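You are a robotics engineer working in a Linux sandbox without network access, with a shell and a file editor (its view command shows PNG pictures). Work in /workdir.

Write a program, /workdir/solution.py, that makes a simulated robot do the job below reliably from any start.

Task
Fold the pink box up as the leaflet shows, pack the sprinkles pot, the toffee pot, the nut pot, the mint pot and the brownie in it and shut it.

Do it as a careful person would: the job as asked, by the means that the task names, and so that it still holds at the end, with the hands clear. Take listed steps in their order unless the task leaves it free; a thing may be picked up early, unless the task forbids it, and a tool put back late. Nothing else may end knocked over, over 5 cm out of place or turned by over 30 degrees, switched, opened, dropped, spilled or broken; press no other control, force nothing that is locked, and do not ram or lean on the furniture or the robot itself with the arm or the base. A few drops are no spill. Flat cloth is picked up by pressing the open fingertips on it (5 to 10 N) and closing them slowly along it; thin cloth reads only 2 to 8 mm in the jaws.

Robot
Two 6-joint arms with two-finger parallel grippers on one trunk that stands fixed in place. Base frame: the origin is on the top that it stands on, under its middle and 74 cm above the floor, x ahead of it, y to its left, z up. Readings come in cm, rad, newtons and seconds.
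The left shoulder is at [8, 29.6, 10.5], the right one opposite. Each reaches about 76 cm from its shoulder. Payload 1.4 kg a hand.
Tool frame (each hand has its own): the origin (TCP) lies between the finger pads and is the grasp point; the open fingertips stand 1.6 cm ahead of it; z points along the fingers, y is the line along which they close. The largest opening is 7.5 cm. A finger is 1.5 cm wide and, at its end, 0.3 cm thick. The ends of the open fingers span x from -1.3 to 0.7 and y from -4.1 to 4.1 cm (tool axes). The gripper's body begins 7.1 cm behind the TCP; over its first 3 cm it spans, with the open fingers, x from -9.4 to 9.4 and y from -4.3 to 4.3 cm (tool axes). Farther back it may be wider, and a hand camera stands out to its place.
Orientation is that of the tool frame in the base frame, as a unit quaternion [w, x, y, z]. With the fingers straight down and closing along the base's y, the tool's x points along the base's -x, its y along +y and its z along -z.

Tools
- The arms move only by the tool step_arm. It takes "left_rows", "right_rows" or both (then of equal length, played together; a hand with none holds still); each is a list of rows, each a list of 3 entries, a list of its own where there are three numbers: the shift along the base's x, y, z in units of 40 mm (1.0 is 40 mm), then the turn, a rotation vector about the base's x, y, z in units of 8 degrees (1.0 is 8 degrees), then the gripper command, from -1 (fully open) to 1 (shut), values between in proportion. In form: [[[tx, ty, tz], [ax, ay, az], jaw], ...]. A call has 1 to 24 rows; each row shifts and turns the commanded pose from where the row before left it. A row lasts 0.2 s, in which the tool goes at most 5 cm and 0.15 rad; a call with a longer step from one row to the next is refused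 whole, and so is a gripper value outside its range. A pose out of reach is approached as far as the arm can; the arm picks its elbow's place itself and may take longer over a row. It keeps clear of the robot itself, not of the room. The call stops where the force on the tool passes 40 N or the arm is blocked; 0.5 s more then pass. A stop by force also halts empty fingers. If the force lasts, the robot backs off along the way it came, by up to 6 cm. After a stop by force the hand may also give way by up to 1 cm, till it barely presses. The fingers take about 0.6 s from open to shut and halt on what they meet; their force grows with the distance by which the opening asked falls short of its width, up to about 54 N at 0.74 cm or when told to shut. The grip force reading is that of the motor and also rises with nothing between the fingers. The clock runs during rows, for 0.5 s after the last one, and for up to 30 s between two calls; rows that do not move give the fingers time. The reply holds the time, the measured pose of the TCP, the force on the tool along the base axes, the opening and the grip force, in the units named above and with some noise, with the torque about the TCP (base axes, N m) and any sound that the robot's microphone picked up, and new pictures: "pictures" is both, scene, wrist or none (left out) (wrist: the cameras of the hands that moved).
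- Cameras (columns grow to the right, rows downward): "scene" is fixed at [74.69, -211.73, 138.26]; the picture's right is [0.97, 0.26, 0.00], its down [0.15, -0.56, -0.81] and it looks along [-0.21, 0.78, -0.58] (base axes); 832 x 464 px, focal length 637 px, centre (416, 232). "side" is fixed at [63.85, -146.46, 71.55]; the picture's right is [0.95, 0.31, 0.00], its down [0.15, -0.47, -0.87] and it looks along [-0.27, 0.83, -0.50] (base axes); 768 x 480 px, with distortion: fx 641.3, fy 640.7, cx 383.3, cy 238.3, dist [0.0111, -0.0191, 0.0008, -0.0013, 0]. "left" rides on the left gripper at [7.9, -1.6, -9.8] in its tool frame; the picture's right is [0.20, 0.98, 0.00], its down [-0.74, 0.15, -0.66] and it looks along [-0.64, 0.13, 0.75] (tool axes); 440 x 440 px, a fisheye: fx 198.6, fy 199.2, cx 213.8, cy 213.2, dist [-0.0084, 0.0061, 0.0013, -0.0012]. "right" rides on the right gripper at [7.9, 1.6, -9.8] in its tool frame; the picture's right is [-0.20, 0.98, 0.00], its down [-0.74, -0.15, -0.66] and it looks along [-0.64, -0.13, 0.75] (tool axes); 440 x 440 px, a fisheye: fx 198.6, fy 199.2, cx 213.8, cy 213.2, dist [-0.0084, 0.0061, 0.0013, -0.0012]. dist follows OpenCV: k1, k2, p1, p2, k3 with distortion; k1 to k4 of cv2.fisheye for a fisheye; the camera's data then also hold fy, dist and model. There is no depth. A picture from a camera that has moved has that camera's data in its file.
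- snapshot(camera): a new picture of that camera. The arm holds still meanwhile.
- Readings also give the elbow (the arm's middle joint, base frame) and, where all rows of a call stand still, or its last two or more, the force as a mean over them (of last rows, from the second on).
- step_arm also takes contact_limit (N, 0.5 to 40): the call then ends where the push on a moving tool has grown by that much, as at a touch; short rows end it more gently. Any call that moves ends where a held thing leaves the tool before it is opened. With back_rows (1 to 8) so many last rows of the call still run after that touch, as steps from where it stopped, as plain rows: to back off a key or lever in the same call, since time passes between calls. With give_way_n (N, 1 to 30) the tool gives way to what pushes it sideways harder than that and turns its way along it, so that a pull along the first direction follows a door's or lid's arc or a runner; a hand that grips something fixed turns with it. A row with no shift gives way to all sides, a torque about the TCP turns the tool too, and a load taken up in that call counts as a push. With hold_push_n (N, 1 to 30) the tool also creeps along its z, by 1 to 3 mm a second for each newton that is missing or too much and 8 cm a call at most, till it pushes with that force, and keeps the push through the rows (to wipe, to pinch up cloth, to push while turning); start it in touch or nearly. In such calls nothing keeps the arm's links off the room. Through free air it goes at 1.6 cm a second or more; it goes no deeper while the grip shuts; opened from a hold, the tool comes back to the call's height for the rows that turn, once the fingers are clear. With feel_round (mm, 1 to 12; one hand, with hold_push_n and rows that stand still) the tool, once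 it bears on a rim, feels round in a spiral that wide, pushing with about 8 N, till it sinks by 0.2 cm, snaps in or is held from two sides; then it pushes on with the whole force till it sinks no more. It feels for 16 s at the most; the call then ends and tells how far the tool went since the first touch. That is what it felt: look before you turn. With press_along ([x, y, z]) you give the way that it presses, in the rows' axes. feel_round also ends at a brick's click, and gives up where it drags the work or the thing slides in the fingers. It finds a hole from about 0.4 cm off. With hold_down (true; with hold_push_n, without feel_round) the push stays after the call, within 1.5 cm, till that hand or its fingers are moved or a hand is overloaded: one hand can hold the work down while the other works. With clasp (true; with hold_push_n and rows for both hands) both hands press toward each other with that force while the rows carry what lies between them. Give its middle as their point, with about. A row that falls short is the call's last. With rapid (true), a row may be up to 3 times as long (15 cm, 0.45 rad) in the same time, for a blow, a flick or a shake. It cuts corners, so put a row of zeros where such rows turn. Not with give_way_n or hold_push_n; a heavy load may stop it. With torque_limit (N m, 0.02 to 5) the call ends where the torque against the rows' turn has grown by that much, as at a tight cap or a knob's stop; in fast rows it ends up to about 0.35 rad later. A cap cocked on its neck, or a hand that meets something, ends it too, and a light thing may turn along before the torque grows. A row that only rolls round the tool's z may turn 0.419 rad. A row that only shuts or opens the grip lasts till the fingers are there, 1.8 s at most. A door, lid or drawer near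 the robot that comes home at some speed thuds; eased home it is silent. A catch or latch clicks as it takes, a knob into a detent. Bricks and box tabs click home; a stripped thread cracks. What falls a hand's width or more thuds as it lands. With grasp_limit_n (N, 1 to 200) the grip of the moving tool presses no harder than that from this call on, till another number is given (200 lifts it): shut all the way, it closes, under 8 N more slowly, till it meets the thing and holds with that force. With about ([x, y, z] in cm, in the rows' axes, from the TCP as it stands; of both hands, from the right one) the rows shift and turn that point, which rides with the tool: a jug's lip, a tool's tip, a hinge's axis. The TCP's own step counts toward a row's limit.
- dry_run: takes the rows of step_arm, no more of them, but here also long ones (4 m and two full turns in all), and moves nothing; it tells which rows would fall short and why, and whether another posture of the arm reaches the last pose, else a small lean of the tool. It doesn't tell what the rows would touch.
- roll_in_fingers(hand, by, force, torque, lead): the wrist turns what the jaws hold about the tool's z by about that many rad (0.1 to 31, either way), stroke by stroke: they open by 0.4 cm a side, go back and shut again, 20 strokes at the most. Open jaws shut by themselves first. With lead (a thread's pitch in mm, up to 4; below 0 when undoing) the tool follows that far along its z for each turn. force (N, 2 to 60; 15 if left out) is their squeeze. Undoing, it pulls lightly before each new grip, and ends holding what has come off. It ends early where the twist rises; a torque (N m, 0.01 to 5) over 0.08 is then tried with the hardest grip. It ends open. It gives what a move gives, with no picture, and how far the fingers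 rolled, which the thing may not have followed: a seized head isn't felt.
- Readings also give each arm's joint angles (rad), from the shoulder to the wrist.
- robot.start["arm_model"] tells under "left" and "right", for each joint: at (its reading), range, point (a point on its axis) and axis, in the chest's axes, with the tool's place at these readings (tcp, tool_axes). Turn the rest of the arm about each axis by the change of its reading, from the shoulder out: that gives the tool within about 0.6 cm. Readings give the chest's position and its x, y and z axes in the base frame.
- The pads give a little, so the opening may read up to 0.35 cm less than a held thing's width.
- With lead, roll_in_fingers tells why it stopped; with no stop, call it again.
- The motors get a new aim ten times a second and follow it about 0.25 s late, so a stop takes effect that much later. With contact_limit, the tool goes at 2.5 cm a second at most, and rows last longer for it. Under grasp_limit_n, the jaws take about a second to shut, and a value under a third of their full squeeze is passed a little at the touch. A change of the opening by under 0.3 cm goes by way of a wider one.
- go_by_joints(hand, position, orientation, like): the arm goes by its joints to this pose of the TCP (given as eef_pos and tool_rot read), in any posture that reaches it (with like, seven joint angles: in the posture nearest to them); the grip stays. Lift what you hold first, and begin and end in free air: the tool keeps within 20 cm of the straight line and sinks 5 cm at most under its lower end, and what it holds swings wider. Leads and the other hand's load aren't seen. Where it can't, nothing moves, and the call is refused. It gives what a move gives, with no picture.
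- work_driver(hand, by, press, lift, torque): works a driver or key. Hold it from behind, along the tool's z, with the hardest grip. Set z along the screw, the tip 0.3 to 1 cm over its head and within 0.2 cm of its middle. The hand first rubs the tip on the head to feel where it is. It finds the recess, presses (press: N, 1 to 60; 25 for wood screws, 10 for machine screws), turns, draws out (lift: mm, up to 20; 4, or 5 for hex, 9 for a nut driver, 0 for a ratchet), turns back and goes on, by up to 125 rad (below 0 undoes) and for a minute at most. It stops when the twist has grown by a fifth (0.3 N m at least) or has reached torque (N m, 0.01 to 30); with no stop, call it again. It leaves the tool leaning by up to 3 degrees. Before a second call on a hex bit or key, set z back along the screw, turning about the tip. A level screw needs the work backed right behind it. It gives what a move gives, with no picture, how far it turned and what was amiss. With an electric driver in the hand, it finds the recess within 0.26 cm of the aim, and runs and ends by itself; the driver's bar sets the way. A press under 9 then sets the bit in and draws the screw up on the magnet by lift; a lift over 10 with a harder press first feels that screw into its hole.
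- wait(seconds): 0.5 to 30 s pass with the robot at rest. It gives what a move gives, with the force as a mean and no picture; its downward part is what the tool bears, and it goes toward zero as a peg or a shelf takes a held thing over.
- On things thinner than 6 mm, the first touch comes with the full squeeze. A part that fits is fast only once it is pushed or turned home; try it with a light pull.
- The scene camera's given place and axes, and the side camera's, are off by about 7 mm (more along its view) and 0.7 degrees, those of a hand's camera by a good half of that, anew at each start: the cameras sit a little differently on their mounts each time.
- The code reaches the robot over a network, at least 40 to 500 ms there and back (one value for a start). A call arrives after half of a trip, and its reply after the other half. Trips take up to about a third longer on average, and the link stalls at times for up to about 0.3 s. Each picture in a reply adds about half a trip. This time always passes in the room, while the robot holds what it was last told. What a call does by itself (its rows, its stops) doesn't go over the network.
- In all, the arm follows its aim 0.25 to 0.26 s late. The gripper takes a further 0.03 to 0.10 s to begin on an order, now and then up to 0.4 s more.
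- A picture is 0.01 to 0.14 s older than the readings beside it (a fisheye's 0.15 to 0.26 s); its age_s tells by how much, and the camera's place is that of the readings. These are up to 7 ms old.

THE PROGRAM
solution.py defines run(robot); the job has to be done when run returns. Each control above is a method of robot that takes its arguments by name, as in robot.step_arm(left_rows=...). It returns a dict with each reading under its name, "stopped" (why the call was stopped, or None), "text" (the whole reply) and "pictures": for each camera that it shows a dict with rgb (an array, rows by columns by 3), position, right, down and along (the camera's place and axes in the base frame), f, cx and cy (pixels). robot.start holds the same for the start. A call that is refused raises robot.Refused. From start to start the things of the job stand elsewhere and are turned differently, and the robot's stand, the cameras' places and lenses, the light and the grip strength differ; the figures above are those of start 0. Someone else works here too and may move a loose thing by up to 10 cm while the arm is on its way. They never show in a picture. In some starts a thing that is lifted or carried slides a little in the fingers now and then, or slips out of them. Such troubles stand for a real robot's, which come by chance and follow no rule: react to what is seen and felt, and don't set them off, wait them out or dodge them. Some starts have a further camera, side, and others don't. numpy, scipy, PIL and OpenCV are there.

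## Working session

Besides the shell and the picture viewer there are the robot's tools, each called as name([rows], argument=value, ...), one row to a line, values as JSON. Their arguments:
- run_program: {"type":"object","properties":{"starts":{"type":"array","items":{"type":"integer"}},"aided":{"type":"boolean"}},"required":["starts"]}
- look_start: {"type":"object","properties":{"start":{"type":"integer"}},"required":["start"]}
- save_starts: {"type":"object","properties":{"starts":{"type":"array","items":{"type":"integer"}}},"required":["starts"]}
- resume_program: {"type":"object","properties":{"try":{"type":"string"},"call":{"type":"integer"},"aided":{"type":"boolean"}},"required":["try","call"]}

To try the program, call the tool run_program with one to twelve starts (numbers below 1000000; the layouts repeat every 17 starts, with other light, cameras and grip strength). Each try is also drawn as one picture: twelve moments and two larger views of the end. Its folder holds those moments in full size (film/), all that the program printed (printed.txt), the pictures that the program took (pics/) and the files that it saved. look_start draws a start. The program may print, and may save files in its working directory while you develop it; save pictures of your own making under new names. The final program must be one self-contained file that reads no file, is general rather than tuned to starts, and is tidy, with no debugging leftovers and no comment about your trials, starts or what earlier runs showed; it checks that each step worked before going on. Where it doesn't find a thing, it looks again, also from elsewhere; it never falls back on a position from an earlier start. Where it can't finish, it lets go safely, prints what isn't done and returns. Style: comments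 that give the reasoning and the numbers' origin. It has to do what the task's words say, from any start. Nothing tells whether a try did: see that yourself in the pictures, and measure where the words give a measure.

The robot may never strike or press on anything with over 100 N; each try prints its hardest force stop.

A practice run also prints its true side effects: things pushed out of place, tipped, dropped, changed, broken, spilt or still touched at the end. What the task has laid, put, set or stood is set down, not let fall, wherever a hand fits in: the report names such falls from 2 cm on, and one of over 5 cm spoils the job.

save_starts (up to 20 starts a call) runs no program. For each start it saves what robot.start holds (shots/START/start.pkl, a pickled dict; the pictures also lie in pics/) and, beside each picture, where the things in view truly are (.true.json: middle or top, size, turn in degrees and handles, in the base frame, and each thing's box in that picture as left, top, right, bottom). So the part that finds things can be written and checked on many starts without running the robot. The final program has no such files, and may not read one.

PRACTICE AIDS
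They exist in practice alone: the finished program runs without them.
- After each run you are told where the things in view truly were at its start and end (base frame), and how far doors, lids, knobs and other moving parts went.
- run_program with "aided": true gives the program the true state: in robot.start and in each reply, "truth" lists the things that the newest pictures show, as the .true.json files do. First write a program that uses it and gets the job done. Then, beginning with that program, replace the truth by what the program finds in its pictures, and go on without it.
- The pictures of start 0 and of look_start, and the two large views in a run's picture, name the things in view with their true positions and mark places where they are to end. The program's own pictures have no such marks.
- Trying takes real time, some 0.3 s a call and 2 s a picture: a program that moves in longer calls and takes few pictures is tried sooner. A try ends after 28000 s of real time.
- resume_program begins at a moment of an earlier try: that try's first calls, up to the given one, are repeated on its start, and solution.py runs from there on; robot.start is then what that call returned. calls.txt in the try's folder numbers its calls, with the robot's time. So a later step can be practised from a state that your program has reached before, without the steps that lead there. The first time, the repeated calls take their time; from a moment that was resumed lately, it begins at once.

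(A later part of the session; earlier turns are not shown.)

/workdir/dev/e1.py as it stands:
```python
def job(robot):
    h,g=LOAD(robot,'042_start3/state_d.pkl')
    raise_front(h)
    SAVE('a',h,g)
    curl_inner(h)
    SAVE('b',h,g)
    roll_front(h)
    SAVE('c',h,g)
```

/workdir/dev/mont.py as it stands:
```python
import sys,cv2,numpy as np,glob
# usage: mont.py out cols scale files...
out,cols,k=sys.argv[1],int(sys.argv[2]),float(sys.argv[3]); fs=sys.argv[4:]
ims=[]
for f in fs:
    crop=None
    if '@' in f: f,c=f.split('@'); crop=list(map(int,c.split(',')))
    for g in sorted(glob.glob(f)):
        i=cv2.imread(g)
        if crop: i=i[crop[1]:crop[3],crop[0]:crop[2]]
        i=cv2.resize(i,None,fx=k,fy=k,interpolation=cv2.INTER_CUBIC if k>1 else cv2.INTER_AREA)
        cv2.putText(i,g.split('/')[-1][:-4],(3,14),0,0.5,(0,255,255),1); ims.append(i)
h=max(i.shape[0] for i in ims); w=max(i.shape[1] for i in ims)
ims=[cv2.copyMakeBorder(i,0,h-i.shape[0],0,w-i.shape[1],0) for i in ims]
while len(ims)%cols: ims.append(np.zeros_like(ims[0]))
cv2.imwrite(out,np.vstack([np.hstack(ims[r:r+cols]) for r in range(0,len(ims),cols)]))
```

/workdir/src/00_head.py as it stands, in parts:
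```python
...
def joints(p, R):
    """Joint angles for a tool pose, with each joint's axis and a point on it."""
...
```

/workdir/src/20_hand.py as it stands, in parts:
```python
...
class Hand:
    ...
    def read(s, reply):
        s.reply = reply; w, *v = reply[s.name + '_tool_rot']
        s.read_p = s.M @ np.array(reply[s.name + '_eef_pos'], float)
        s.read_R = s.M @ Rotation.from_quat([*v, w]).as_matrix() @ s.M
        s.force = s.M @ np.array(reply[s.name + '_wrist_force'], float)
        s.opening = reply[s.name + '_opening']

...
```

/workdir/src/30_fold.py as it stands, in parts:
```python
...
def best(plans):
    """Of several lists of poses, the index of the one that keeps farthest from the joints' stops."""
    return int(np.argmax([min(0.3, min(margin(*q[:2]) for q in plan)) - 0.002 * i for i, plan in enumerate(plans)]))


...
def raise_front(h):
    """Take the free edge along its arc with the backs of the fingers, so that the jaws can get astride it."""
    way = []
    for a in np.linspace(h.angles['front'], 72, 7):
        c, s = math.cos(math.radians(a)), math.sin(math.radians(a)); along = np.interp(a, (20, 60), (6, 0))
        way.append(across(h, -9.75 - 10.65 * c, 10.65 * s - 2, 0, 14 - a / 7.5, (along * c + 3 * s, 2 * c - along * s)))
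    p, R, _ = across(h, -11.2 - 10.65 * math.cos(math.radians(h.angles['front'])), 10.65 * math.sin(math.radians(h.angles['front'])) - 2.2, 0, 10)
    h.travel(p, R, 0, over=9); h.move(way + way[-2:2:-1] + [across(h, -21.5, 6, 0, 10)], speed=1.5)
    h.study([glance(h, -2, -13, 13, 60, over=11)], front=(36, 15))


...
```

```bash
cd /workdir && cat src/10_vision.py dev/hooks.py dev/common.py p.sh b.sh
```

```text
# ---------------------------------------------------------------- cameras
class Camera:
    """A picture with its lens; R (columns: right, down, along) and p place it."""
    def __init__(s, pic):
        s.rgb = pic['rgb']; s.pic = pic
        s.p = np.array(pic['position'], float)
        u, _, vt = np.linalg.svd(np.stack([pic['right'], pic['down'], pic['along']], 1).astype(float))
        s.R = u @ vt
        s.f = np.array([pic['f'], pic.get('fy', pic['f'])]); s.c = np.array([pic['cx'], pic['cy']])
        s.model = pic.get('model'); s.k = pic.get('dist')
    def lens(s, Q):
        x, y, z = Q[..., 0], Q[..., 1], Q[..., 2]
        if s.model == 'fisheye':
            r = np.hypot(x, y) + 1e-9; t = np.arctan2(r, z); k = s.k; t2 = np.minimum(t * t, 2.0)
            g = t * (1 + t2 * (k[0] + t2 * (k[1] + t2 * (k[2] + t2 * k[3])))) / r
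            a, b = x * g, y * g
        else:
            z = np.maximum(z, 1e-3); a, b = x / z, y / z
            if s.model == 'radial':
                k1, k2, p1, p2, k3 = s.k; r2 = np.minimum(a * a + b * b, 1.5); g = 1 + r2 * (k1 + r2 * (k2 + r2 * k3))
                a, b = a * g + 2 * p1 * a * b + p2 * (r2 + 2 * a * a), b * g + p1 * (r2 + 2 * b * b) + 2 * p2 * a * b
        return np.stack([a, b], -1) * s.f + s.c
    def project(s, P): return s.lens((np.asarray(P, float) - s.p) @ s.R)
    def local_rays(s, uv):
        want = (np.asarray(uv, float) - s.c) / s.f; ab = want.copy()
        for _ in range(6):
            if s.model == 'fisheye':
                t = np.linalg.norm(ab, axis=-1, keepdims=True) + 1e-9
                Q = np.concatenate([ab / t * np.sin(t), np.cos(t)], -1)
            else:
                Q = np.concatenate([ab, np.ones_like(ab[..., :1])], -1)
            ab += want - (s.lens(Q) - s.c) / s.f
        return Q / np.linalg.norm(Q, axis=-1, keepdims=True)
    def rays(s, uv): return s.local_rays(uv) @ s.R.T
    def on_plane(s, uv, z):
        d = s.rays(uv); return s.p + d * ((z - s.p[2]) / d[..., 2:3])
def sample(img, uv):
    uv = np.asarray(uv, np.float32); sh = uv.shape[:-1]; uv = uv.reshape(-1, 2)
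    n = len(uv); pad = -n % 256
    m = np.vstack([uv, np.zeros((pad, 2), np.float32)]).reshape(-1, 256, 2)
    out = cv2.remap(img, m[..., 0], m[..., 1], cv2.INTER_LINEAR, borderMode=cv2.BORDER_REPLICATE)
    return out.reshape(n + pad, -1)[:n].reshape(sh + img.shape[2:])
# ---------------------------------------------------------------- the blank
# Box frame: origin on the table under the middle of the base, +y toward the lid, z up.
CARD = 0.3
def make_panels():
    """name -> (parent, point on the crease, direction from the crease to the free edge, outline)."""
    def both(half): return half + [(-x, y) for x, y in half[::-1]]
    P = {'base': (None, None, None, both([(8.65, -9.15), (8.65, 9.15)])),
         'front': ('base', (0, -9.15), (0, -1), both([(8.65, -14.27), (8.65, -9.15)])),
         'top': ('front', (0, -14.27), (0, -1), both([(8.3, -14.94), (8.35, -14.27)])),
         'inner': ('top', (0, -14.94), (0, -1), both([(3.05, -19.8), (3.1, -20.1), (6.3, -20.1), (6.35, -19.8), (8.05, -19.8), (8.3, -14.94)])),
         'back': ('base', (0, 9.15), (0, 1), both([(8.65, 9.15), (8.65, 14.28)])),
         'lid': ('back', (0, 14.28), (0, 1), both([(8.25, 14.28), (8.25, 31.6)])),
         'flap': ('lid', (0, 31.6), (0, 1), both([(7.75, 31.6), (7.0, 35.8)]))}
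    for s, n in ((-1, 'L'), (1, 'R')):
        def m(points): return [(s * x, y) for x, y in points]
        P['side' + n] = ('base', (s * 8.65, 0), (s, 0), m([(8.65, -8.8), (13.8, -8.8), (13.8, 8.8), (8.65, 8.8)]))
        for e, w in ((-1, 'earF'), (1, 'earB')):
            P[w + n] = ('side' + n, (0, e * 8.8), (0, e), m([(9.05, e * 8.8), (13.6, e * 8.8), (13.6, e * 12.75), (12.65, e * 14.72), (9.05, e * 14.72)]))
        P['wing' + n] = ('lid', (s * 8.25, 0), (s, 0), m([(8.25, 14.85), (9.0, 15.0), (10.0, 15.65), (10.8, 16.5), (11.8, 18.0), (12.6, 19.6), (12.6, 29.3), (8.25, 31.0)]))
    return P
PANELS = make_panels()
NAMES = list(PANELS)
CREASES = NAMES[1:]
SLOTS = [[(s * 2.92, -8.73), (s * 6.53, -8.73), (s * 6.53, -8.28), (s * 2.92, -8.28)] for s in (-1, 1)]
GRID, CORNER = 20, np.array([-15.0, -21.0])
def make_map():
    ids = np.full((58 * GRID, 30 * GRID), -1, np.int16)
    for i, poly in [(i, PANELS[n][3]) for i, n in enumerate(NAMES)] + [(-1, q) for q in SLOTS]:
        cv2.fillPoly(ids, [np.round((np.array(poly) - CORNER) * GRID).astype(np.int32)], i)
    return ids
ID_MAP = make_map()
def panel_at(xy):
    ij = np.round(np.clip((np.asarray(xy) - CORNER) * GRID, 0, np.array(ID_MAP.shape[::-1]) - 1)).astype(int)
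    return ID_MAP[ij[..., 1], ij[..., 0]]
def make_edges(step=0.45):
    """Points along every outline: panel, place, outward normal, kind (0 cut, 1 crease, 2 slit)."""
    out = []
    for i, poly, hole in [(i, PANELS[n][3], False) for i, n in enumerate(NAMES)] + [(0, q, True) for q in SLOTS]:
        poly = np.array(poly, float); nxt = np.roll(poly, -1, 0)
        turn = np.sign(np.sum(poly[:, 0] * nxt[:, 1] - poly[:, 1] * nxt[:, 0])) * (-1 if hole else 1)
        for a, b in zip(poly, nxt):
            L = np.linalg.norm(b - a)
            if L < 0.4: continue
            n = turn * np.array([b[1] - a[1], a[0] - b[0]]) / L; k = max(1, int(L / step))
            for t in (np.arange(k) + 0.5) / k:
                q = a + (b - a) * t; j = panel_at(q + 0.1 * n)
                if j >= 0:
                    if PANELS[NAMES[j]][0] == NAMES[i] and 'top' not in (NAMES[i], NAMES[j]): out.append([i, *q, *n, 1])
                else: out.append([i, *q, *n, 0])
    out = np.array(out)
    return out[:, 0].astype(int), out[:, 1:3], out[:, 3:5], out[:, 5].astype(int)
E_PANEL, E_XY, E_NORMAL, E_KIND = make_edges()
def axis_of(name):
    _, at, out, _ = PANELS[name]
    return np.array([*at, CARD / 2]), np.array([out[1], -out[0], 0.0])
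def placements(angles):
    """Rotation and shift of each panel (flat place -> box frame) for these crease angles in degrees."""
    Rs, ts = [np.eye(3)], [np.zeros(3)]
    for name in NAMES[1:]:
        k = NAMES.index(PANELS[name][0]); at, ax = axis_of(name); H = rot(ax, angles.get(name, 0.0))
        Rs.append(Rs[k] @ H); ts.append(Rs[k] @ (at - H @ at) + ts[k])
    return np.array(Rs), np.array(ts)
def first_hit(Rs, ts, eye, d):
    """Distance along the rays d to the nearest card face, and its panel (-1: none)."""
    o = np.einsum('kji,kj->ki', Rs, eye - ts); dl = np.einsum('kji,nj->kni', Rs, d)
    dz = np.where(np.abs(dl[..., 2]) < 1e-6, 1e-6, dl[..., 2]); best = np.full(dz.shape, np.inf)
    for face in (0.0, CARD / 2, CARD):
        t = (face - o[:, 2:3]) / dz
        hit = (t > 0) & (panel_at(o[:, None, :2] + t[..., None] * dl[..., :2]) == np.arange(len(Rs))[:, None])
        best = np.where(hit, np.minimum(best, t), best)
    t = best.min(0)
    return t, np.where(np.isfinite(t), best.argmin(0), -1)
def descendants(name):
    out = [name]
    for n in NAMES:
        if PANELS[n][0] in out: out.append(n)
    return [NAMES.index(n) for n in out]
class View(Camera):
    def __init__(s, pic):
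        super().__init__(pic)
        im = s.rgb.astype(np.float32); h, w = im.shape[:2]
        s.light = cv2.GaussianBlur(im.mean(2), (0, 0), 0.7)
        s.pink = cv2.GaussianBlur(im[..., 0] + im[..., 2] - 2 * im[..., 1], (0, 0), 0.8)
        s.open = np.zeros((h, w), np.uint8)
        if s.model == 'fisheye': cv2.circle(s.open, tuple(np.round(s.c).astype(int)), 214, 1, -1)
        else: s.open[:] = 1
        s.open[:2] = s.open[-2:] = 0; s.open[:, :2] = s.open[:, -2:] = 0
        s.open = s.open.astype(np.float32)
    def block(s, polygons):
        for poly in polygons: cv2.fillPoly(s.open, [np.round(poly).astype(np.int32)], 0)
def edge_points(view, R, p, angles):
    """The model's edges as the camera (R, p in the box frame) would see them."""
    Rs, ts = placements(angles); Rk, tk = Rs[E_PANEL], ts[E_PANEL]
    eye = np.einsum('nji,nj->ni', Rk, p - tk); above = eye[:, 2] > CARD / 2
    # Where a cut along the flutes shows, the pink ends at the far face of the card; a cut across them is not pink.
    facing = (np.sum((eye[:, :2] - E_XY) * E_NORMAL, 1) > 0) & (E_KIND == 0) & (np.abs(E_NORMAL[:, 0]) < 0.7)
    flat = np.column_stack([E_XY, np.where(above ^ facing, CARD, 0.0)])
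    P = np.einsum('nij,nj->ni', Rk, flat) + tk
    along = np.einsum('nij,nj->ni', Rk[:, :, :2], E_NORMAL[:, ::-1] * [-1, 1])
    mid = np.einsum('nij,nj->ni', Rk, np.column_stack([E_XY - 0.3 * E_NORMAL, np.full(len(P), CARD / 2)])) + tk
    uv = view.lens((P - p) @ R); tang = view.lens((P + 0.1 * along - p) @ R) - uv
    size = np.linalg.norm(tang, axis=1) + 1e-9
    n = tang[:, ::-1] * [-1, 1] / size[:, None]
    n *= np.where(np.sum(n * (view.lens((mid - p) @ R) - uv), 1) > 0, -1, 1)[:, None]
    dist = np.linalg.norm(P - p, axis=1)
    seen = (sample(view.open, uv) > 0.99) & (((P - p) @ R)[:, 2] > 0.2 * dist) & (size > 0.12)
    k = np.flatnonzero(seen)
    near, who = first_hit(Rs, ts, p, view.local_rays(uv[k] - 1.0 * n[k]) @ R.T)
    far, behind = first_hit(Rs, ts, p, view.local_rays(uv[k] + 1.5 * n[k]) @ R.T)
    ok = (who == E_PANEL[k]) & ((E_KIND[k] == 1) | (far > dist[k] + 0.2))
    k, behind = k[ok], behind[ok]
    return dict(k=k, P=P[k], uv=uv[k], n=n[k], behind=behind, Rs=Rs, ts=ts, dist=dist[k])
def search(view, e, reach, fine):
    """Offset along each normal to the best edge in the picture, and its weight."""
    step = 0.5 if reach < 6 else 1.0; s = np.arange(-reach - 3, reach + 3 + 1e-6, step); m = int(round(3 / step))
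    uv = e['uv'][:, None] + s[None, :, None] * e['n'][:, None]
    pink, light, free = sample(view.pink, uv), sample(view.light, uv), sample(view.open, uv)
    def at(a, d): d = int(round(d / step)); return a[:, m + d:a.shape[1] - m + d]
    free = np.minimum(at(free, -2), at(free, 2)) > 0.99
    inside = at(light, -2) + 8
    kind = E_KIND[e['k']]; cut = (kind == 0) & (e['behind'] < 0)
    score = np.zeros_like(inside)
    score[cut] = ((at(pink, -1) - at(pink, 1)) / np.maximum(at(pink, -3), 15) * (at(pink, -2) / inside > 0.18) * (at(pink, 3) < 0.7 * at(pink, -3)))[cut] / 0.5
    if fine:
        both = (at(pink, -2) / inside > 0.18) & (at(pink, 2) / (at(light, 2) + 8) > 0.18)
        crease = kind == 1; over = (kind == 0) & ~cut
        score[crease] = ((at(light, -3) + at(light, 3) - 2 * at(light, 0)) / inside * both)[crease] / 0.12
        score[over] = (np.abs(at(light, -1) - at(light, 1)) / inside * both)[over] / 0.08
    score *= free; off = s[m:len(s) - m]
    i = np.argmax(np.minimum(score, 1.5) * (1 - 0.3 * (off / reach) ** 2) + 0.01 * score, 1); row = np.arange(len(i))
    i = np.clip(i, 1, len(off) - 2)
    for _ in range(3): i = np.clip(i + (score[row, i + 1] > score[row, i]) - (score[row, i - 1] > score[row, i]), 1, len(off) - 2)
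    a, b, c = score[row, i - 1], score[row, i], score[row, i + 1]
    good = (b > 0.4) & (b >= a) & (b >= c)
    return off[i] + step * 0.5 * (a - c) / np.minimum(a - 2 * b + c, -1e-6) * good, np.where(good, np.minimum(b, 1), 0) * np.where(cut, 1, 0.6)
def fit_card(view, R, p, cov, angles, reaches):
    """Camera pose in the box frame and crease angles that lay the model on the picture; cov is their spread beforehand."""
    angles = dict(angles); names = CREASES; x = np.zeros(6 + len(names)); prior = np.linalg.inv(cov)
    for reach in reaches:
        e = edge_points(view, R, p, angles)
        if len(e['k']) < 8: return None
        d, w = search(view, e, reach, reach < 6)
        Q = (e['P'] - p) @ R
        G = np.stack([np.sum((view.lens(Q + 0.01 * a) - e['uv']) * e['n'], 1) / 0.01 for a in np.eye(3)], 1) @ R.T
        cols = [np.cross(G, e['P'] - p), -G]
        for n in names:
            k = NAMES.index(n); at, ax = axis_of(n)
            move = np.cross(e['Rs'][k] @ ax, e['P'] - e['Rs'][k] @ at - e['ts'][k])
            cols.append((np.sum(G * move, 1) * np.isin(E_PANEL[e['k']], descendants(n)))[:, None])
        J = np.hstack(cols); dx = np.zeros(len(x)); noise = max(reach / 8, 0.5)
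        for wide in (6, 3, 2, 1.5, 1.2, 1.2):
            W = w / (1 + ((d - J @ dx) / (noise * wide)) ** 2) ** 2 / (2 * noise) ** 2
            A = J.T @ (J * W[:, None]) + prior
            dx = np.linalg.solve(A, J.T @ (W * d) - prior @ x)
        x += dx; R = exp(dx[:3]) @ R; p = p + dx[3:6]
        for n, a in zip(names, dx[6:]): angles[n] = angles.get(n, 0.0) + math.degrees(a)
    res = d - J @ dx; hit = (w > 0) & (np.abs(res) < 1.2)
    # An outline against the table nearly always shows; a crease or an edge against other card often does not.
    plain = (E_KIND[e['k']] == 0) & (e['behind'] < 0)
    score = np.where(plain, np.where(hit, 1.0, -1.0), np.where(hit, 0.6, -0.25)).sum()
    return dict(R=R, p=p, angles=angles, e=e, res=res, hit=hit, plain=plain, score=score, cov=np.linalg.inv(A), x=x)
def hand_outline(opening, view, tool_R, tool_p, grow=0.45):
    """Picture polygons that the hand itself covers."""
    out = []
    def px(P): return view.project(np.array(P, float) @ tool_R.T + tool_p)
    for s in (-1, 1):
        h = opening / 2; pts = []
        for z, x0, x1, t in ((1.6 + grow, -1.3, 0.7, 0.3), (-1, -2.8, 1.0, 1.2), (-4, -5, 1.4, 2.2), (-7, -6, 1.8, 3.2)):
            pts += [(x, s * y, z) for x in (x0 - grow, x1 + grow) for y in (h - grow, h + t + grow)]
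        out.append(cv2.convexHull(px(pts).astype(np.float32))[:, 0])
    out.append(np.array([(110, 285), (335, 275), (335, 350), (300, 440), (170, 440), (110, 345)]) - [214, 213] + view.c)
    return out
APEX = np.array([0.6, 0.15, 1.6])
def find_apex(view, guess):
    """The topmost point of the dark finger near this pixel, or None if the ground behind it is dark too."""
    k = 4; us, vs = np.meshgrid(np.arange(-22, 22, 1 / k), np.arange(-18, 26, 1 / k))
    patch = sample(view.light, np.stack([us, vs], -1) + guess)
    dark = np.percentile(patch[-10 * k:], 12); bright = np.percentile(patch[:8 * k], 40)
    if bright < 1.7 * dark + 10: return None
    n, label, stats, _ = cv2.connectedComponentsWithStats((patch < 0.6 * dark + 0.4 * bright).astype(np.uint8))
    if n < 2: return None
    rows, cols = np.nonzero(label == 1 + np.argmax(stats[1:, 4]))
    top = rows < rows.min() + 2 * k
    if rows.min() == 0 or np.ptp(cols[top]) > 7 * k or np.ptp(cols[rows < rows.min() + 8 * k]) > 13 * k: return None
    return guess + [us[0, 0] + cols[top].mean() / k, vs[0, 0] + rows.min() / k]

# ======== development hooks
import pickle, sys, os, time
np.set_printoptions(precision=2,suppress=True,linewidth=200)
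class Counted:
    def __init__(s,robot,n=0): s.robot=robot; s.n=n; s.start=robot.start; s.Refused=robot.Refused; s.truth={}; s.note(robot.start)
    def note(s,r):
        s.fresh=[t['name'] for t in r.get('truth') or []]
        for t in r.get('truth') or []: s.truth[t['name']]=t
    def __getattr__(s,k):
        f=getattr(s.robot,k)
        def g(**kw):
            s.n+=1; r=f(**kw); s.note(r); return r
        return g
def where():
    f=sys._getframe(2)
    while f.f_code.co_name in ('move','go','trim','fit','look','travel','settle','glance','draw_in','track'): f=f.f_back
    return f'{f.f_code.co_name}:{f.f_lineno}'
def CHECK(h,steps):
    m=[margin(p,R) for p,R,g in steps]
    if m and min(m)<0.02: i=int(np.argmin(m)); print('   !! margin',round(min(m),2),'row',i,'of',len(m),where(),joints(*steps[i][:2])[0])
    worst=99
    for p,R,g in steps:
        P=(np.vstack([HULL,[(4+a,b,-16.6) for a in(-4,4) for b in (-4,4)]])@R.T+p)@h.M; S,N=.707*(P[:,0]-P[:,1]),.707*(P[:,0]+P[:,1])
        worst=min(worst,np.max([17.5-S,S-62,P[:,2]-27,.89*(16.5+.085*(S-18)+.5*P[:,2]-N)],0).min())
    if worst<3: print('   !! leaflet',round(worst,1),h.name,where())
    def low(p,R,g):
        H=HULL.copy(); k=H[:,2]>0; H[k,1]*=(g/2+.3)/4.3; return p[2]+(H@R[2]).min()
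    if steps and min(low(*q) for q in steps)<-2: print('   !! low',round(min(low(*q) for q in steps),2),where())
LOG=[]
def SHOW(h):
    LOG.append((h.cmd,h.read_p,h.read_R,h.force,h.M[1,1]*h.M@np.array(h.reply[h.name+'_torque']),h.reply['stopped']))
    if type(h.robot.robot).__name__!='Mock': pickle.dump(LOG,open('moves.pkl','wb'))
    r=h.reply; p,R=h.pose(); a,A=h.aim(); c,B=h.box()
    extra=[l[:150] for l in r['text'].split('\n') if l and not l.startswith(('left_','right_','chest','clock','stop','picture')) and 'allow a turn' not in l]
    print(f"#{h.robot.n}{h.name[0]} {where():15s} t={r['clock']:.0f} box{B.T@(p-c)} err{B.T@(p-a)} r{np.degrees(B.T@log(R@A.T)).round(1)} F{(B.T@h.force).round(0)} o={h.opening}/{h.gap:.2f} g={r[h.name+'_grip_force']} {(r['stopped'] or '')[:110]}",extra or '')
SHORT={'left side':'sideL','right side':'sideR','left front ear':'earFL','right front ear':'earFR','left back ear':'earBL','right back ear':'earBR','front wall':'front','wall top':'top','inner wall':'inner','back wall':'back','lid':'lid','lid flap':'flap','left lid wing':'wingL','right lid wing':'wingR'}
def TRUTH(h):
    if not hasattr(h.robot,'fresh'): return ''
    out=[]
    for n in h.robot.fresh:
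        t=h.robot.truth[n]
        if 'moves' in t and abs(t['now'])>1.4: out.append(f"{SHORT.get(n[9:],n)}={t['now']:.0f}")
        elif n=='pink box': out.append(f"BOX{t['centre']} {t['yaw']:.0f} tilt{t['tilt']}".replace(', ',','))
    return ' '.join(sorted(out))
def draw_fit(view,f,k=2):
    im=cv2.resize(view.rgb[...,::-1],None,fx=k,fy=k,interpolation=cv2.INTER_CUBIC).copy()
    if f:
        e=edge_points(view,f['R'],f['p'],f['angles']); hit=set(f['e']['k'][f['hit']])
        for uv,i in zip(e['uv'],e['k']):
            cv2.circle(im,tuple(np.round((uv+.5)*k*16-8).astype(int)),14,(0,255,0) if i in hit else (0,0,255),-1,cv2.LINE_AA,4)
    return im
def FIT(h,views,fits,free):
    sd=dict(zip(CREASES,np.degrees(np.sqrt(np.diag(h.P)[FOLDS])))); A=h.angles
    print(f"#{h.robot.n}    fit {h.name[0]}",' '.join(f"{f['hit'][f['plain']].sum()}/{f['plain'].sum()}+{f['hit'][~f['plain']].sum()}/{(~f['plain']).sum()}" if f else 'none' for f in fits),f"box{h.x[BOX][:2].round(1)} {math.degrees(h.x[17]):.1f}",' '.join(f"{n}={A[n]:.0f}~{sd[n]:.1f}" for n in free),'| T:',TRUTH(h))
    if type(h.robot.robot).__name__!='Mock': cv2.imwrite(f'fit{h.robot.n:03d}.jpg',np.hstack([draw_fit(v,f,1.4) for v,f in zip(views,fits)]))
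def SAVE(tag,*hands,**more):
    d=[{k:v for k,v in h.__dict__.items() if k not in('robot','reply')} for h in hands]; robot=hands[0].robot
    if type(robot.robot).__name__!='Mock': pickle.dump((robot.n,d,more),open(f'state_{tag}.pkl','wb'))
    print(f'=== saved {tag} at call {robot.n}')
def LOAD(robot,path):
    n,d,more=pickle.loads(bytes.fromhex(STATES[path])); robot=Counted(robot,n)
    if isinstance(d,dict): d=[d]
    hands=[Hand(robot,d[0]['name']),Hand(robot,'left' if d[0]['name']=='right' else 'right')]
    for h,e in zip(hands,d):
        if 'angles' in e:
            h.x[:18]=e.pop('x'); h.P[:18,:18]=e.pop('P'); h.expect(0.1,**e.pop('angles'))
        h.__dict__.update(e)
    return hands
def BEGIN(robot):
    robot=Counted(robot); t=robot.truth['pink box']; h=Hand(robot,'right' if t['centre'][1]<0 else 'left')
    m=h.M[1,1]; h.x[BOX]=t['centre'][0],m*t['centre'][1],math.radians(t['yaw'] if m>0 else 180-t['yaw']); return h
def PEEK(h,cam='side'):
    r=h.robot.snapshot(camera=cam); print(f'#{h.robot.n}    peek',TRUTH(h))
def TIPS(h,w):
    p,R=h.pose(); c,B=h.box()
    def tips(p,R,g): return np.array([B.T@(p+REACH*R[:,2]+k*g/2*R[:,1]-c) for k in(-1,1)])
    T=tips(p,R,h.opening); print('      tips',*T.round(1),'off',*(T-tips(*w)).round(1))
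def down(h,pitch=0,lean=0,roll=0):
    """fingers down, camera toward the lid; pitch: tips away from the lid; lean: tips toward box +x"""
    return rot(h.dir(0,-1,0),lean)@rot(h.dir(-1,0,0),pitch)@frame(-Z,h.dir(Y))@rot(Z,roll)
def calibrate(h):
    views=[]
    for x,y,z,pi,le,ro in [(0,0,12,5,0,0),(0,-12,8,20,0,0),(6,0,6,10,25,0),(0,-8,7,5,0,70),(-8,-2,5,25,-25,0),(0,-8,6,10,0,-60),(0,4,5,-10,0,0),(0,-4,18,30,0,0)]:
        h.go(h.at(x,y,z),down(h,pi,le,ro),rest=0)
        v=h.view(); views.append(v)
        if len(views)==1: h.learn_mount(views)
        h.study([v],(0,0))
    h.learn_mount(views)
def run(robot):
    try: job(robot)
    except (Stopped,GiveUp) as e:
        import traceback; print('ABORT',repr(e)[:200],[f'{f.name}:{f.lineno}' for f in traceback.extract_tb(e.__traceback__)][1:])
d=$(ls -td runs/* | head -1); echo $d; date +%T; cut -c1-${1:-220} $d/printed.txt
cat src/[0-8]*.py dev/hooks.py dev/common.py $1 > solution.py
python3 - $1 <<'P'
import re,sys
open('solution.py','a').write('\nSTATES='+repr({p:open('runs/'+p,'rb').read().hex() for p in re.findall(r"LOAD\(robot,'([^']+)'",open(sys.argv[1]).read())})+'\n')
P
```

```bash
cd /workdir && sed -i 's/\[across(h, -21.5, 6, 0, 10)\]/[across(h, -20.3, 6.3, 0, 8)]/' src/30_fold.py && sh b.sh dev/e1.py && python3 dev/mock.py 3 2>&1 | grep '!!' | grep -v low | head
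```

```text
(no output)
```

resume_program(try="042_start3", call=196, aided=true)

```text
start 3: the program ran to its end; ended at 452 s after 23 calls; force stops 0; side effects: kit box is still touched; kit box front is still touched; kit box inner is still touched; picture: runs/043_start3/film.png
truly, at the start (base frame, cm): pink box middle [28.0, -39.6, 0.2], turned 65.0 degrees; sprinkles pot middle [63.9, -45.2, 1.4], turned -133.0 degrees; pink box inside top [27.8, -39.6, 0.3], turned 65.0 degrees; toffee pot middle [25.9, -4.9, 1.4], turned -165.0 degrees; nut pot middle [50.9, -29.2, 1.4], turned 129.0 degrees; mint pot middle [53.1, -51.7, 1.4], turned 152.0 degrees; brownie middle [54.9, -60.0, 1.2], turned -46.0 degrees; pink box left side middle [23.2, -49.8, 0.2], turned to 0.0 degrees (shut 90.0, open 0.0); pink box left back ear middle [12.6, -44.8, 0.2], turned to 0.0 degrees (shut 90.0, open 0.0); black shaft seal middle [28.3, 15.6, 0.7], turned -43.0 degrees; pink box left front ear middle [33.8, -54.8, 0.2], turned to -0.0 degrees (shut 90.0, open 0.0); pink box back wall middle [17.4, -34.6, 0.2], turned to -0.0 degrees (shut 90.0, open 0.0); pink box left lid wing middle [2.6, -39.0, 0.2], turned to 0.0 degrees (shut 90.0, open 0.0); pink box front wall middle [38.6, -44.6, 0.2], turned to -0.0 degrees (shut 90.0, open 0.0); pink box lid middle [7.2, -29.9, 0.2], turned to 0.0 degrees (shut 90.0, open 0.0); pink box wall top middle [41.2, -45.9, 0.2], turned to -0.0 degrees (shut 90.0, open 0.0)
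truly, at the end (base frame, cm): pink box middle [27.3, -33.0, 0.2], turned 42.0 degrees; sprinkles pot middle [63.9, -45.2, 1.4], turned -133.0 degrees; pink box inside top [27.2, -32.9, 0.3], turned 42.0 degrees; toffee pot middle [25.3, -3.5, 1.4], turned 177.0 degrees; nut pot middle [50.9, -29.2, 1.4], turned 129.0 degrees; mint pot middle [54.5, -53.9, 1.4], turned 149.0 degrees; brownie middle [54.9, -60.0, 1.2], turned -46.0 degrees; pink box inner wall middle [36.1, -42.7, 3.1], turned to 14.6 degrees (shut 90.0, open 0.0); pink box front wall middle [35.2, -41.7, 0.2], turned to -0.0 degrees (shut 90.0, open 0.0); pink box wall top middle [36.8, -43.5, 0.5], turned to 100.9 degrees (shut 90.0, open 0.0); pink box left front ear middle [28.7, -45.5, 3.6], turned to 62.8 degrees (shut 90.0, open 0.0); pink box back wall middle [19.4, -24.3, 0.2], turned to 0.2 degrees (shut 90.0, open 0.0); pink box left back ear middle [15.5, -30.7, 3.6], turned to 73.8 degrees (shut 90.0, open 0.0); pink box right front ear middle [39.6, -35.6, 3.6], turned to 62.1 degrees (shut 90.0, open 0.0); pink box right back ear middle [26.2, -21.0, 3.6], turned to 72.6 degrees (shut 90.0, open 0.0); pink box left side middle [20.1, -39.5, 2.5], turned to 65.2 degrees (shut 90.0, open 0.0)
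truly, parts that move: pink box left side turns from 90 (shut) to 0 (open) degrees: 0 at the start, 0 to 138.4 on the way, 65.2 at the end; pink box left back ear turns from 90 (shut) to 0 (open) degrees: 0 at the start, -7 to 144.1 on the way, 73.8 at the end; pink box left front ear turns from 90 (shut) to 0 (open) degrees: -0 at the start, -7.7 to 123.5 on the way, 62.8 at the end; pink box back wall turns from 90 (shut) to 0 (open) degrees: -0 at the start, -14.9 to 7.7 on the way, 0.2 at the end; pink box left lid wing turns from 90 (shut) to 0 (open) degrees: 0 at the start, 0 to 1.4 on the way, 1.4 at the end; pink box front wall turns from 90 (shut) to 0 (open) degrees: -0 at the start, -0.1 to 39.7 on the way, -0 at the end; pink box lid turns from 90 (shut) to 0 (open) degrees: 0 at the start, -0.2 to 0.2 on the way, -0.2 at the end; pink box wall top turns from 90 (shut) to 0 (open) degrees: -0 at the start, -0 to 100.9 on the way, 100.9 at the end
r curl_inner:831  t=442 box[ -0.93 -14.89   2.51] err[-0.07 -0.19  0.47] r[-0.3 -0.5  0.1] F[ 0. -4.  9.] o=5.87/5.88 g=1.0  
      tips [ -0.6 -17.8   0.7] [ -0.6 -11.9   1. ] off [ 0.1 -0.2  0.1] [ 0.1 -0.2  0.1]
#208r curl_inner:831  t=443 box[ -0.94 -14.9    2.33] err[-0.02 -0.47  0.47] r[-1.3 -0.7 -0.2] F[ 2. -5. 10.] o=5.68/5.63 g=1.3  
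      tips [ -0.7 -17.7   0.7] [ -0.6 -12.1   0.7] off [ 0.  -0.4  0.1] [ 0.1 -0.3 -0.1]
#209r curl_inner:831  t=444 box[ -0.91 -14.75   2.22] err[ 0.06 -0.77  0.46] r[-2.  -0.6 -0.1] F[ 1. -4.  8.] o=5.4/5.34 g=0.6  
      tips [ -0.6 -17.5   0.6] [ -0.6 -12.1   0.5] off [ 0.1 -0.4  0. ] [ 0.1 -0.3 -0. ]
#210    peek BOX[27.3,-33.0,0.2] 42 tilt0 earBL=74 earBR=73 earFL=63 earFR=62 front=2 inner=16 sideL=65 top=39
#211r curl_inner:833  t=446 box[ -0.92 -14.61   2.09] err[ 0.2  -0.88  0.85] r[-2.5 -0.8  0.1] F[ 1. -4. 17.] o=5.0/5.05 g=0.0  
      tips [ -0.6 -17.2   0.6] [ -0.6 -12.2   0.3] off [ 0.2 -0.9  1. ] [ 0.2 -1.   0.8]
#212    peek BOX[27.3,-33.0,0.2] 42 tilt0 earBL=74 earBR=73 earFL=63 earFR=62 inner=17 sideL=65 top=46
#213r curl_inner:833  t=447 box[ -1.01 -13.86   2.36] err[ 0.42 -2.01  1.05] r[-5.4 -1.2  1.3] F[ 1. -3. 14.] o=4.23/4.25 g=0.0  
      tips [ -0.7 -16.3   1.2] [ -0.7 -12.2   0.3] off [ 0.5 -2.1  1.3] [ 0.4 -2.2  0.9]
#214    peek BOX[27.3,-33.0,0.2] 42 tilt0 earBL=74 earBR=73 earFL=63 earFR=62 inner=17 sideL=65 top=62
#215r curl_inner:833  t=449 box[ -1.   -13.08   2.4 ] err[ 0.76 -2.92  1.46] r[-7.4 -1.4  1.4] F[ 2. -6. 10.] o=3.38/3.45 g=0.1  
      tips [ -0.7 -15.3   1.5] [ -0.7 -12.1   0.2] off [ 0.8 -3.   1.7] [ 0.8 -3.2  1.3]
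#216    peek BOX[27.3,-33.0,0.2] 42 tilt0 earBL=74 earBR=73 earFL=63 earFR=62 inner=16 sideL=65 top=79
   !! low -2.1 curl_inner:833
#217r curl_inner:833  t=451 box[ -1.02 -12.13   2.33] err[ 1.01 -3.19  1.99] r[-8.9 -1.8  1.2] F[-0. -6.  7.] o=2.73/2.76 g=0.0  
      tips [ -0.7 -14.1   1.5] [ -0.7 -11.7   0.2] off [ 1.1 -3.3  2.3] [ 1.1 -3.5  1.9]
#218    peek BOX[27.3,-33.0,0.2] 42 tilt0 earBL=74 earBR=73 earFL=63 earFR=62 inner=15 sideL=65 top=98
   !! low -2.45 curl_inner:833
#219r curl_inner:833  t=452 box[ -1.16 -11.77   2.07] err[0. 0. 0.] r[0. 0. 0.] F[ 1. -9.  9.] o=2.44/2.46 g=0.0  ['right hand out of reach, approached as far as the arm can: row 1 (row 1: the arm would meet the other arm; short by 0.4 cm and 0.035 rad)', 'the left forearm leant on something, up to 22 N']
ABORT Stopped('out of reach') ['job:952', 'curl_inner:833', 'go:449', 'move:446']
```

```bash
cd /workdir && sh p.sh 200 | head -40; ls runs/043_start3 runs/043_start3/pics
```

```text
runs/043_start3
21:56:57
#197r raise_front:815 t=419 box[ -1.27 -21.46   2.87] err[-0.28  0.27  0.38] r[ 0.2  0.5 -0.4] F[-1.  3.  0.] o=0.0/0.00 g=37.5  
#198r raise_front:815 t=424 box[ -1.05 -20.55   8.25] err[-0.06 -0.01  0.21] r[-0.7 -0.  -0.4] F[-2.  4. -2.] o=0.0/0.00 g=36.8  
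#199r raise_front:816 t=429 box[ -1.99 -12.96  13.  ] err[ 0.    0.06 -0.01] r[ 0.2 -0.1  1.1] F[ 1. -2.  0.] o=7.48/7.50 g=0.0  
#200    fit r 131/132+144/193 box[ 28.1 -32.3] 42.6 front=29~0.6 | T: BOX[27.3,-32.8,0.2] 42 tilt0 earBL=74 earBR=73 earFL=63 front=26 sideL=65 sideR=65
=== saved a at call 200
#201r curl_inner:830  t=435 box[ -2.52 -15.77   9.78] err[-0.49  0.48  0.49] r[ 0.1  0.5 -0.6] F[0. 1. 2.] o=7.48/7.50 g=0.1  
#202r curl_inner:830  t=436 box[ -1.44 -15.     3.85] err[-0.45  0.22  0.38] r[0.2 0.2 0.8] F[-0.  1.  1.] o=7.48/7.50 g=0.1  
#203r curl_inner:830  t=437 box[ -0.83 -15.33   3.37] err[-0.3   0.12  0.28] r[-0.3  0.2  0.8] F[-0. -0.  0.] o=7.48/7.50 g=0.0  
#204r curl_inner:831  t=438 box[ -0.95 -14.96   2.67] err[-0.26  0.05  0.23] r[-0.3  0.3  0.8] F[-1.  1.  1.] o=6.42/6.44 g=0.0  
      tips [ -0.7 -17.8   0.5] [ -0.7 -11.5   1.6] off [ 0.  -0.1 -0. ] [ 0.  -0.1 -0. ]
#205r curl_inner:831  t=439 box[ -0.91 -14.94   2.66] err[-0.18  0.01  0.25] r[ 0.1 -0.2  0.7] F[ 0. -3.  5.] o=6.42/6.33 g=0.8  
      tips [ -0.6 -17.9   0.6] [ -0.6 -11.5   1.5] off [ 0.1 -0.1  0. ] [0.1 0.  0.1]
#206r curl_inner:831  t=441 box[ -0.93 -14.93   2.69] err[-0.13 -0.05  0.4 ] r[ 0.1 -0.3  0.3] F[ 1. -5.  8.] o=6.15/6.14 g=2.8  
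      tips [ -0.7 -17.8   0.7] [ -0.6 -11.7   1.3] off [ 0.  -0.1  0.1] [ 0.1 -0.1  0.2]
#207r curl_inner:831  t=442 box[ -0.93 -14.89   2.51] err[-0.07 -0.19  0.47] r[-0.3 -0.5  0.1] F[ 0. -4.  9.] o=5.87/5.88 g=1.0  
      tips [ -0.6 -17.8   0.7] [ -0.6 -11.9   1. ] off [ 0.1 -0.2  0.1] [ 0.1 -0.2  0.1]
#208r curl_inner:831  t=443 box[ -0.94 -14.9    2.33] err[-0.02 -0.47  0.47] r[-1.3 -0.7 -0.2] F[ 2. -5. 10.] o=5.68/5.63 g=1.3  
      tips [ -0.7 -17.7   0.7] [ -0.6 -12.1   0.7] off [ 0.  -0.4  0.1] [ 0.1 -0.3 -0.1]
#209r curl_inner:831  t=444 box[ -0.91 -14.75   2.22] err[ 0.06 -0.77  0.46] r[-2.  -0.6 -0.1] F[ 1. -4.  8.] o=5.4/5.34 g=0.6  
      tips [ -0.6 -17.5   0.6] [ -0.6 -12.1   0.5] off [ 0.1 -0.4  0. ] [ 0.1 -0.3 -0. ]
#210    peek BOX[27.3,-33.0,0.2] 42 tilt0 earBL=74 earBR=73 earFL=63 earFR=62 front=2 inner=16 sideL=65 top=39
#211r curl_inner:833  t=446 box[ -0.92 -14.61   2.09] err[ 0.2  -0.88  0.85] r[-2.5 -0.8  0.1] F[ 1. -4. 17.] o=5.0/5.05 g=0.0  
      tips [ -0.6 -17.2   0.6] [ -0.6 -12.2   0.3] off [ 0.2 -0.9  1. ] [ 0.2 -1.   0.8]
#212    peek BOX[27.3,-33.0,0.2] 42 tilt0 earBL=74 earBR=73 earFL=63 earFR=62 inner=17 sideL=65 top=46
#213r curl_inner:833  t=447 box[ -1.01 -13.86   2.36] err[ 0.42 -2.01  1.05] r[-5.4 -1.2  1.3] F[ 1. -3. 14.] o=4.23/4.25 g=0.0  
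      tips [ -0.7 -16.3   1.2] [ -0.7 -12.2   0.3] off [ 0.5 -2.1  1.3] [ 0.4 -2.2  0.9]
#214    peek BOX[27.3,-33.0,0.2] 42 tilt0 earBL=74 earBR=73 earFL=63 earFR=62 inner=17 sideL=65 top=62
#215r curl_inner:833  t=449 box[ -1.   -13.08   2.4 ] err[ 0.76 -2.92  1.46] r[-7.4 -1.4  1.4] F[ 2. -6. 10.] o=3.38/3.45 g=0.1  
      tips [ -0.7 -15.3   1.5] [ -0.7 -12.1   0.2] off [ 0.8 -3.   1.7] [ 0.8 -3.2  1.3]
#216    peek BOX[27.3,-33.0,0.2] 42 tilt0 earBL=74 earBR=73 earFL=63 earFR=62 inner=16 sideL=65 top=79
   !! low -2.1 curl_inner:833
#217r curl_inner:833  t=451 box[ -1.02 -12.13   2.33] err[ 1.01 -3.19  1.99] r[-8.9 -1.8  1.2] F[-0. -6.  7.] o=2.73/2.76 g=0.0  
      tips [ -0.7 -14.1   1.5] [ -0.7 -11.7   0.2] off [ 1.1 -3.3  2.3] [ 1.1 -3.5  1.9]
#218    peek BOX[27.3,-33.0,0.2] 42 tilt0 earBL=74 earBR=73 earFL=63 earFR=62 inner=15 sideL=65 top=98
   !! low -2.45 curl_inner:833
#219r curl_inner:833  t=452 box[ -1.16 -11.77   2.07] err[0. 0. 0.] r[0. 0. 0.] F[ 1. -9.  9.] o=2.44/2.46 g=0.0  ['right hand out of reach, approached as far as the arm can: row 1 (row 1: the arm wou
ABORT Stopped('out of reach') ['job:952', 'curl_inner:833', 'go:449', 'move:446']
runs/043_start3:
calls.txt
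film
film.png
fit200.jpg
moves.pkl
pics
printed.txt
solution.py
state_a.pkl

runs/043_start3/pics:
241_right.json
241_right.png
246_right.json
246_right.png
256_side.json
256_side.png
258_side.json
258_side.png
260_side.json
260_side.png
262_side.json
262_side.png
264_side.json
264_side.png
```

View /workdir/runs/043_start3/film.png

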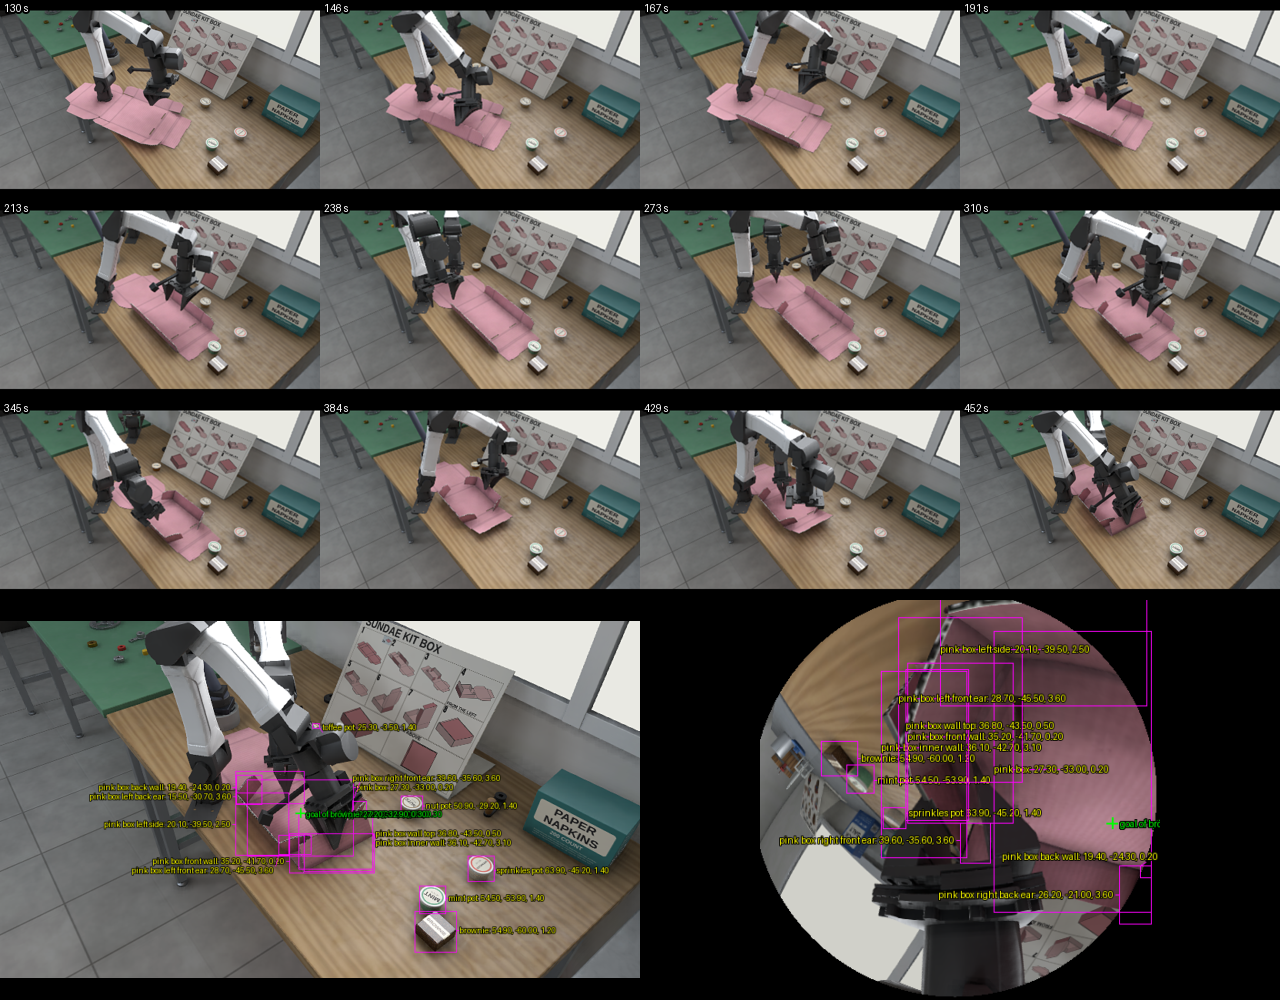

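```bash
cd /workdir && cat dev/mock.py
cat > dev/clear.py <<'E'
def capsules(p,R,M):
    _,_,at=joints(p,R); c=[(at[1],at[2],3.5),(at[2],at[3],3.5),(at[3],at[4],3.5),(at[4],at[4]+4.4*R[:,0],3.5),(p-16.6*R[:,2],p-9*R[:,2],4),(p+R@[-8,0,-8.6],p+R@[3,0,-8.6],2.5),(p+R@[3,0,-10],p+R@[9,1.6,-11],2.5),(p-7*R[:,2],p,2)]
    return [(M@a,M@b,r) for a,b,r in c]
def clearance(A,B):
    t=np.linspace(0,1,9)[:,None]; best=(99,)
    for i,(a,b,r) in enumerate(A):
        for j,(c,d,s) in enumerate(B):
            v=np.linalg.norm((a+(b-a)*t)[:,None]-(c+(d-c)*t)[None],axis=2).min()-r-s
            if v<best[0]: best=(round(v,1),i,j)
    return best
E
python3 - <<'E'
import pickle,numpy as np
exec(open('src/00_head.py').read()); exec(open('dev/clear.py').read())
L=pickle.load(open('runs/043_start3/moves.pkl','rb'))
n,d,_=pickle.load(open('runs/043_start3/state_a.pkl','rb'))
g=d[1]; M=np.diag([1.,-1,1])
G=capsules(g['read_p'],g['read_R'],M)
for cmd,p,R,*_ in L[-8:]:
    print(clearance(capsules(p,R,np.eye(3)),G),clearance(capsules(*cmd,np.eye(3)),G))
E
```

```text
import sys,copy; sys.path.insert(0,'dev'); sys.path.insert(0,'.')
import numpy as np, cam
from scipy.spatial.transform import Rotation as Rot
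import io,contextlib,solution
class Mock:
    mock=1
    class Refused(Exception): pass
    def __init__(s,n,box=None):
        s.start=cam.start(n); s.start['truth']=list(cam.truth(n).values()); s.r=dict(s.start); s.r['text']=''; s.r['stopped']=None
        if box:
            for t in s.start['truth']:
                if t['name']=='pink box': t['centre']=[box[0],box[1],0.2]; t['yaw']=box[2]
    def step_arm(s,**kw):
        s.r=dict(s.r)
        for h in ('left','right'):
            for t,a,j in kw.get(h+'_rows') or []:
                assert np.linalg.norm(t)*4<=5 and np.linalg.norm(a)*8<=8.59,(t,a)
                s.r[h+'_eef_pos']=list(np.array(s.r[h+'_eef_pos'])+4*np.array(t))
                q=s.r[h+'_tool_rot']; q=(Rot.from_rotvec(np.radians(a)*8)*Rot.from_quat([q[1],q[2],q[3],q[0]])).as_quat()
                s.r[h+'_tool_rot']=[q[3],q[0],q[1],q[2]]; s.r[h+'_opening']=max(0.25,round((1-j)*3.75,2)); s.r[h+'_grip_force']=10
        return s.r
    def snapshot(s,**kw): return s.r
    def wait(s,**kw): return s.r
def study(s,views,moved=None,**unsure):
    s.expect(**{n:g[0] for n,g in unsure.items()}); return [dict(hit=np.ones(300,bool),plain=np.ones(300,bool),score=300) for v in views]
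solution.Hand.study=study; solution.Hand.learn_mount=lambda s,v:None
L0=solution.LOAD
def LOAD(robot,path):
    hands=L0(robot,path); r=robot.r
    for h in hands:
        r[h.name+'_eef_pos']=list(h.M@h.cmd[0]); q=Rot.from_matrix(h.M@h.cmd[1]@h.M).as_quat(); r[h.name+'_tool_rot']=[q[3],*q[:3]]
    return hands
solution.LOAD=LOAD
f=io.StringIO()
try:
    with contextlib.redirect_stdout(f): solution.run(Mock(int(sys.argv[1]),list(map(float,sys.argv[2:])) or None))
finally:
    for l in f.getvalue().split('\n'):
        if '!!' in l or 'ABORT' in l or l.startswith('plan'): print(l)
print('mock done')
(np.float64(6.3), 0, 2) (np.float64(6.3), 0, 3)
(np.float64(6.4), 0, 2) (np.float64(6.3), 0, 2)
(np.float64(6.5), 0, 3) (np.float64(6.4), 0, 3)
(np.float64(6.6), 0, 3) (np.float64(6.5), 0, 3)
(np.float64(6.6), 0, 4) (np.float64(6.6), 0, 4)
(np.float64(6.3), 4, 5) (np.float64(5.2), 4, 5)
(np.float64(3.2), 4, 5) (np.float64(2.2), 4, 5)
(np.float64(2.8), 4, 5) (np.float64(2.8), 4, 5)
```

```bash
cd /workdir && ls runs/043_start3/film && python3 dev/mont.py /tmp/m.png 2 2 'runs/043_start3/pics/264_side.png@230,20,560,320' 'runs/043_start3/pics/256_side.png@230,20,560,320'; grep -n "leant" runs/*/printed.txt | cut -c1-60 | head; tail -5 runs/043_start3/calls.txt | cut -c1-400
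```

```text
00_130s.png
01_146s.png
02_167s.png
03_191s.png
04_213s.png
05_238s.png
06_273s.png
07_310s.png
08_345s.png
09_384s.png
10_429s.png
11_452s.png
runs/013_start9/printed.txt:10:10,0,6       t=24.8 r cmd[ 33
runs/043_start3/printed.txt:36:#219r curl_inner:833  t=452 b
215 448.9 s step_arm
216 449.1 s snapshot
217 450.6 s step_arm
218 450.7 s snapshot
219 452.1 s step_arm
```

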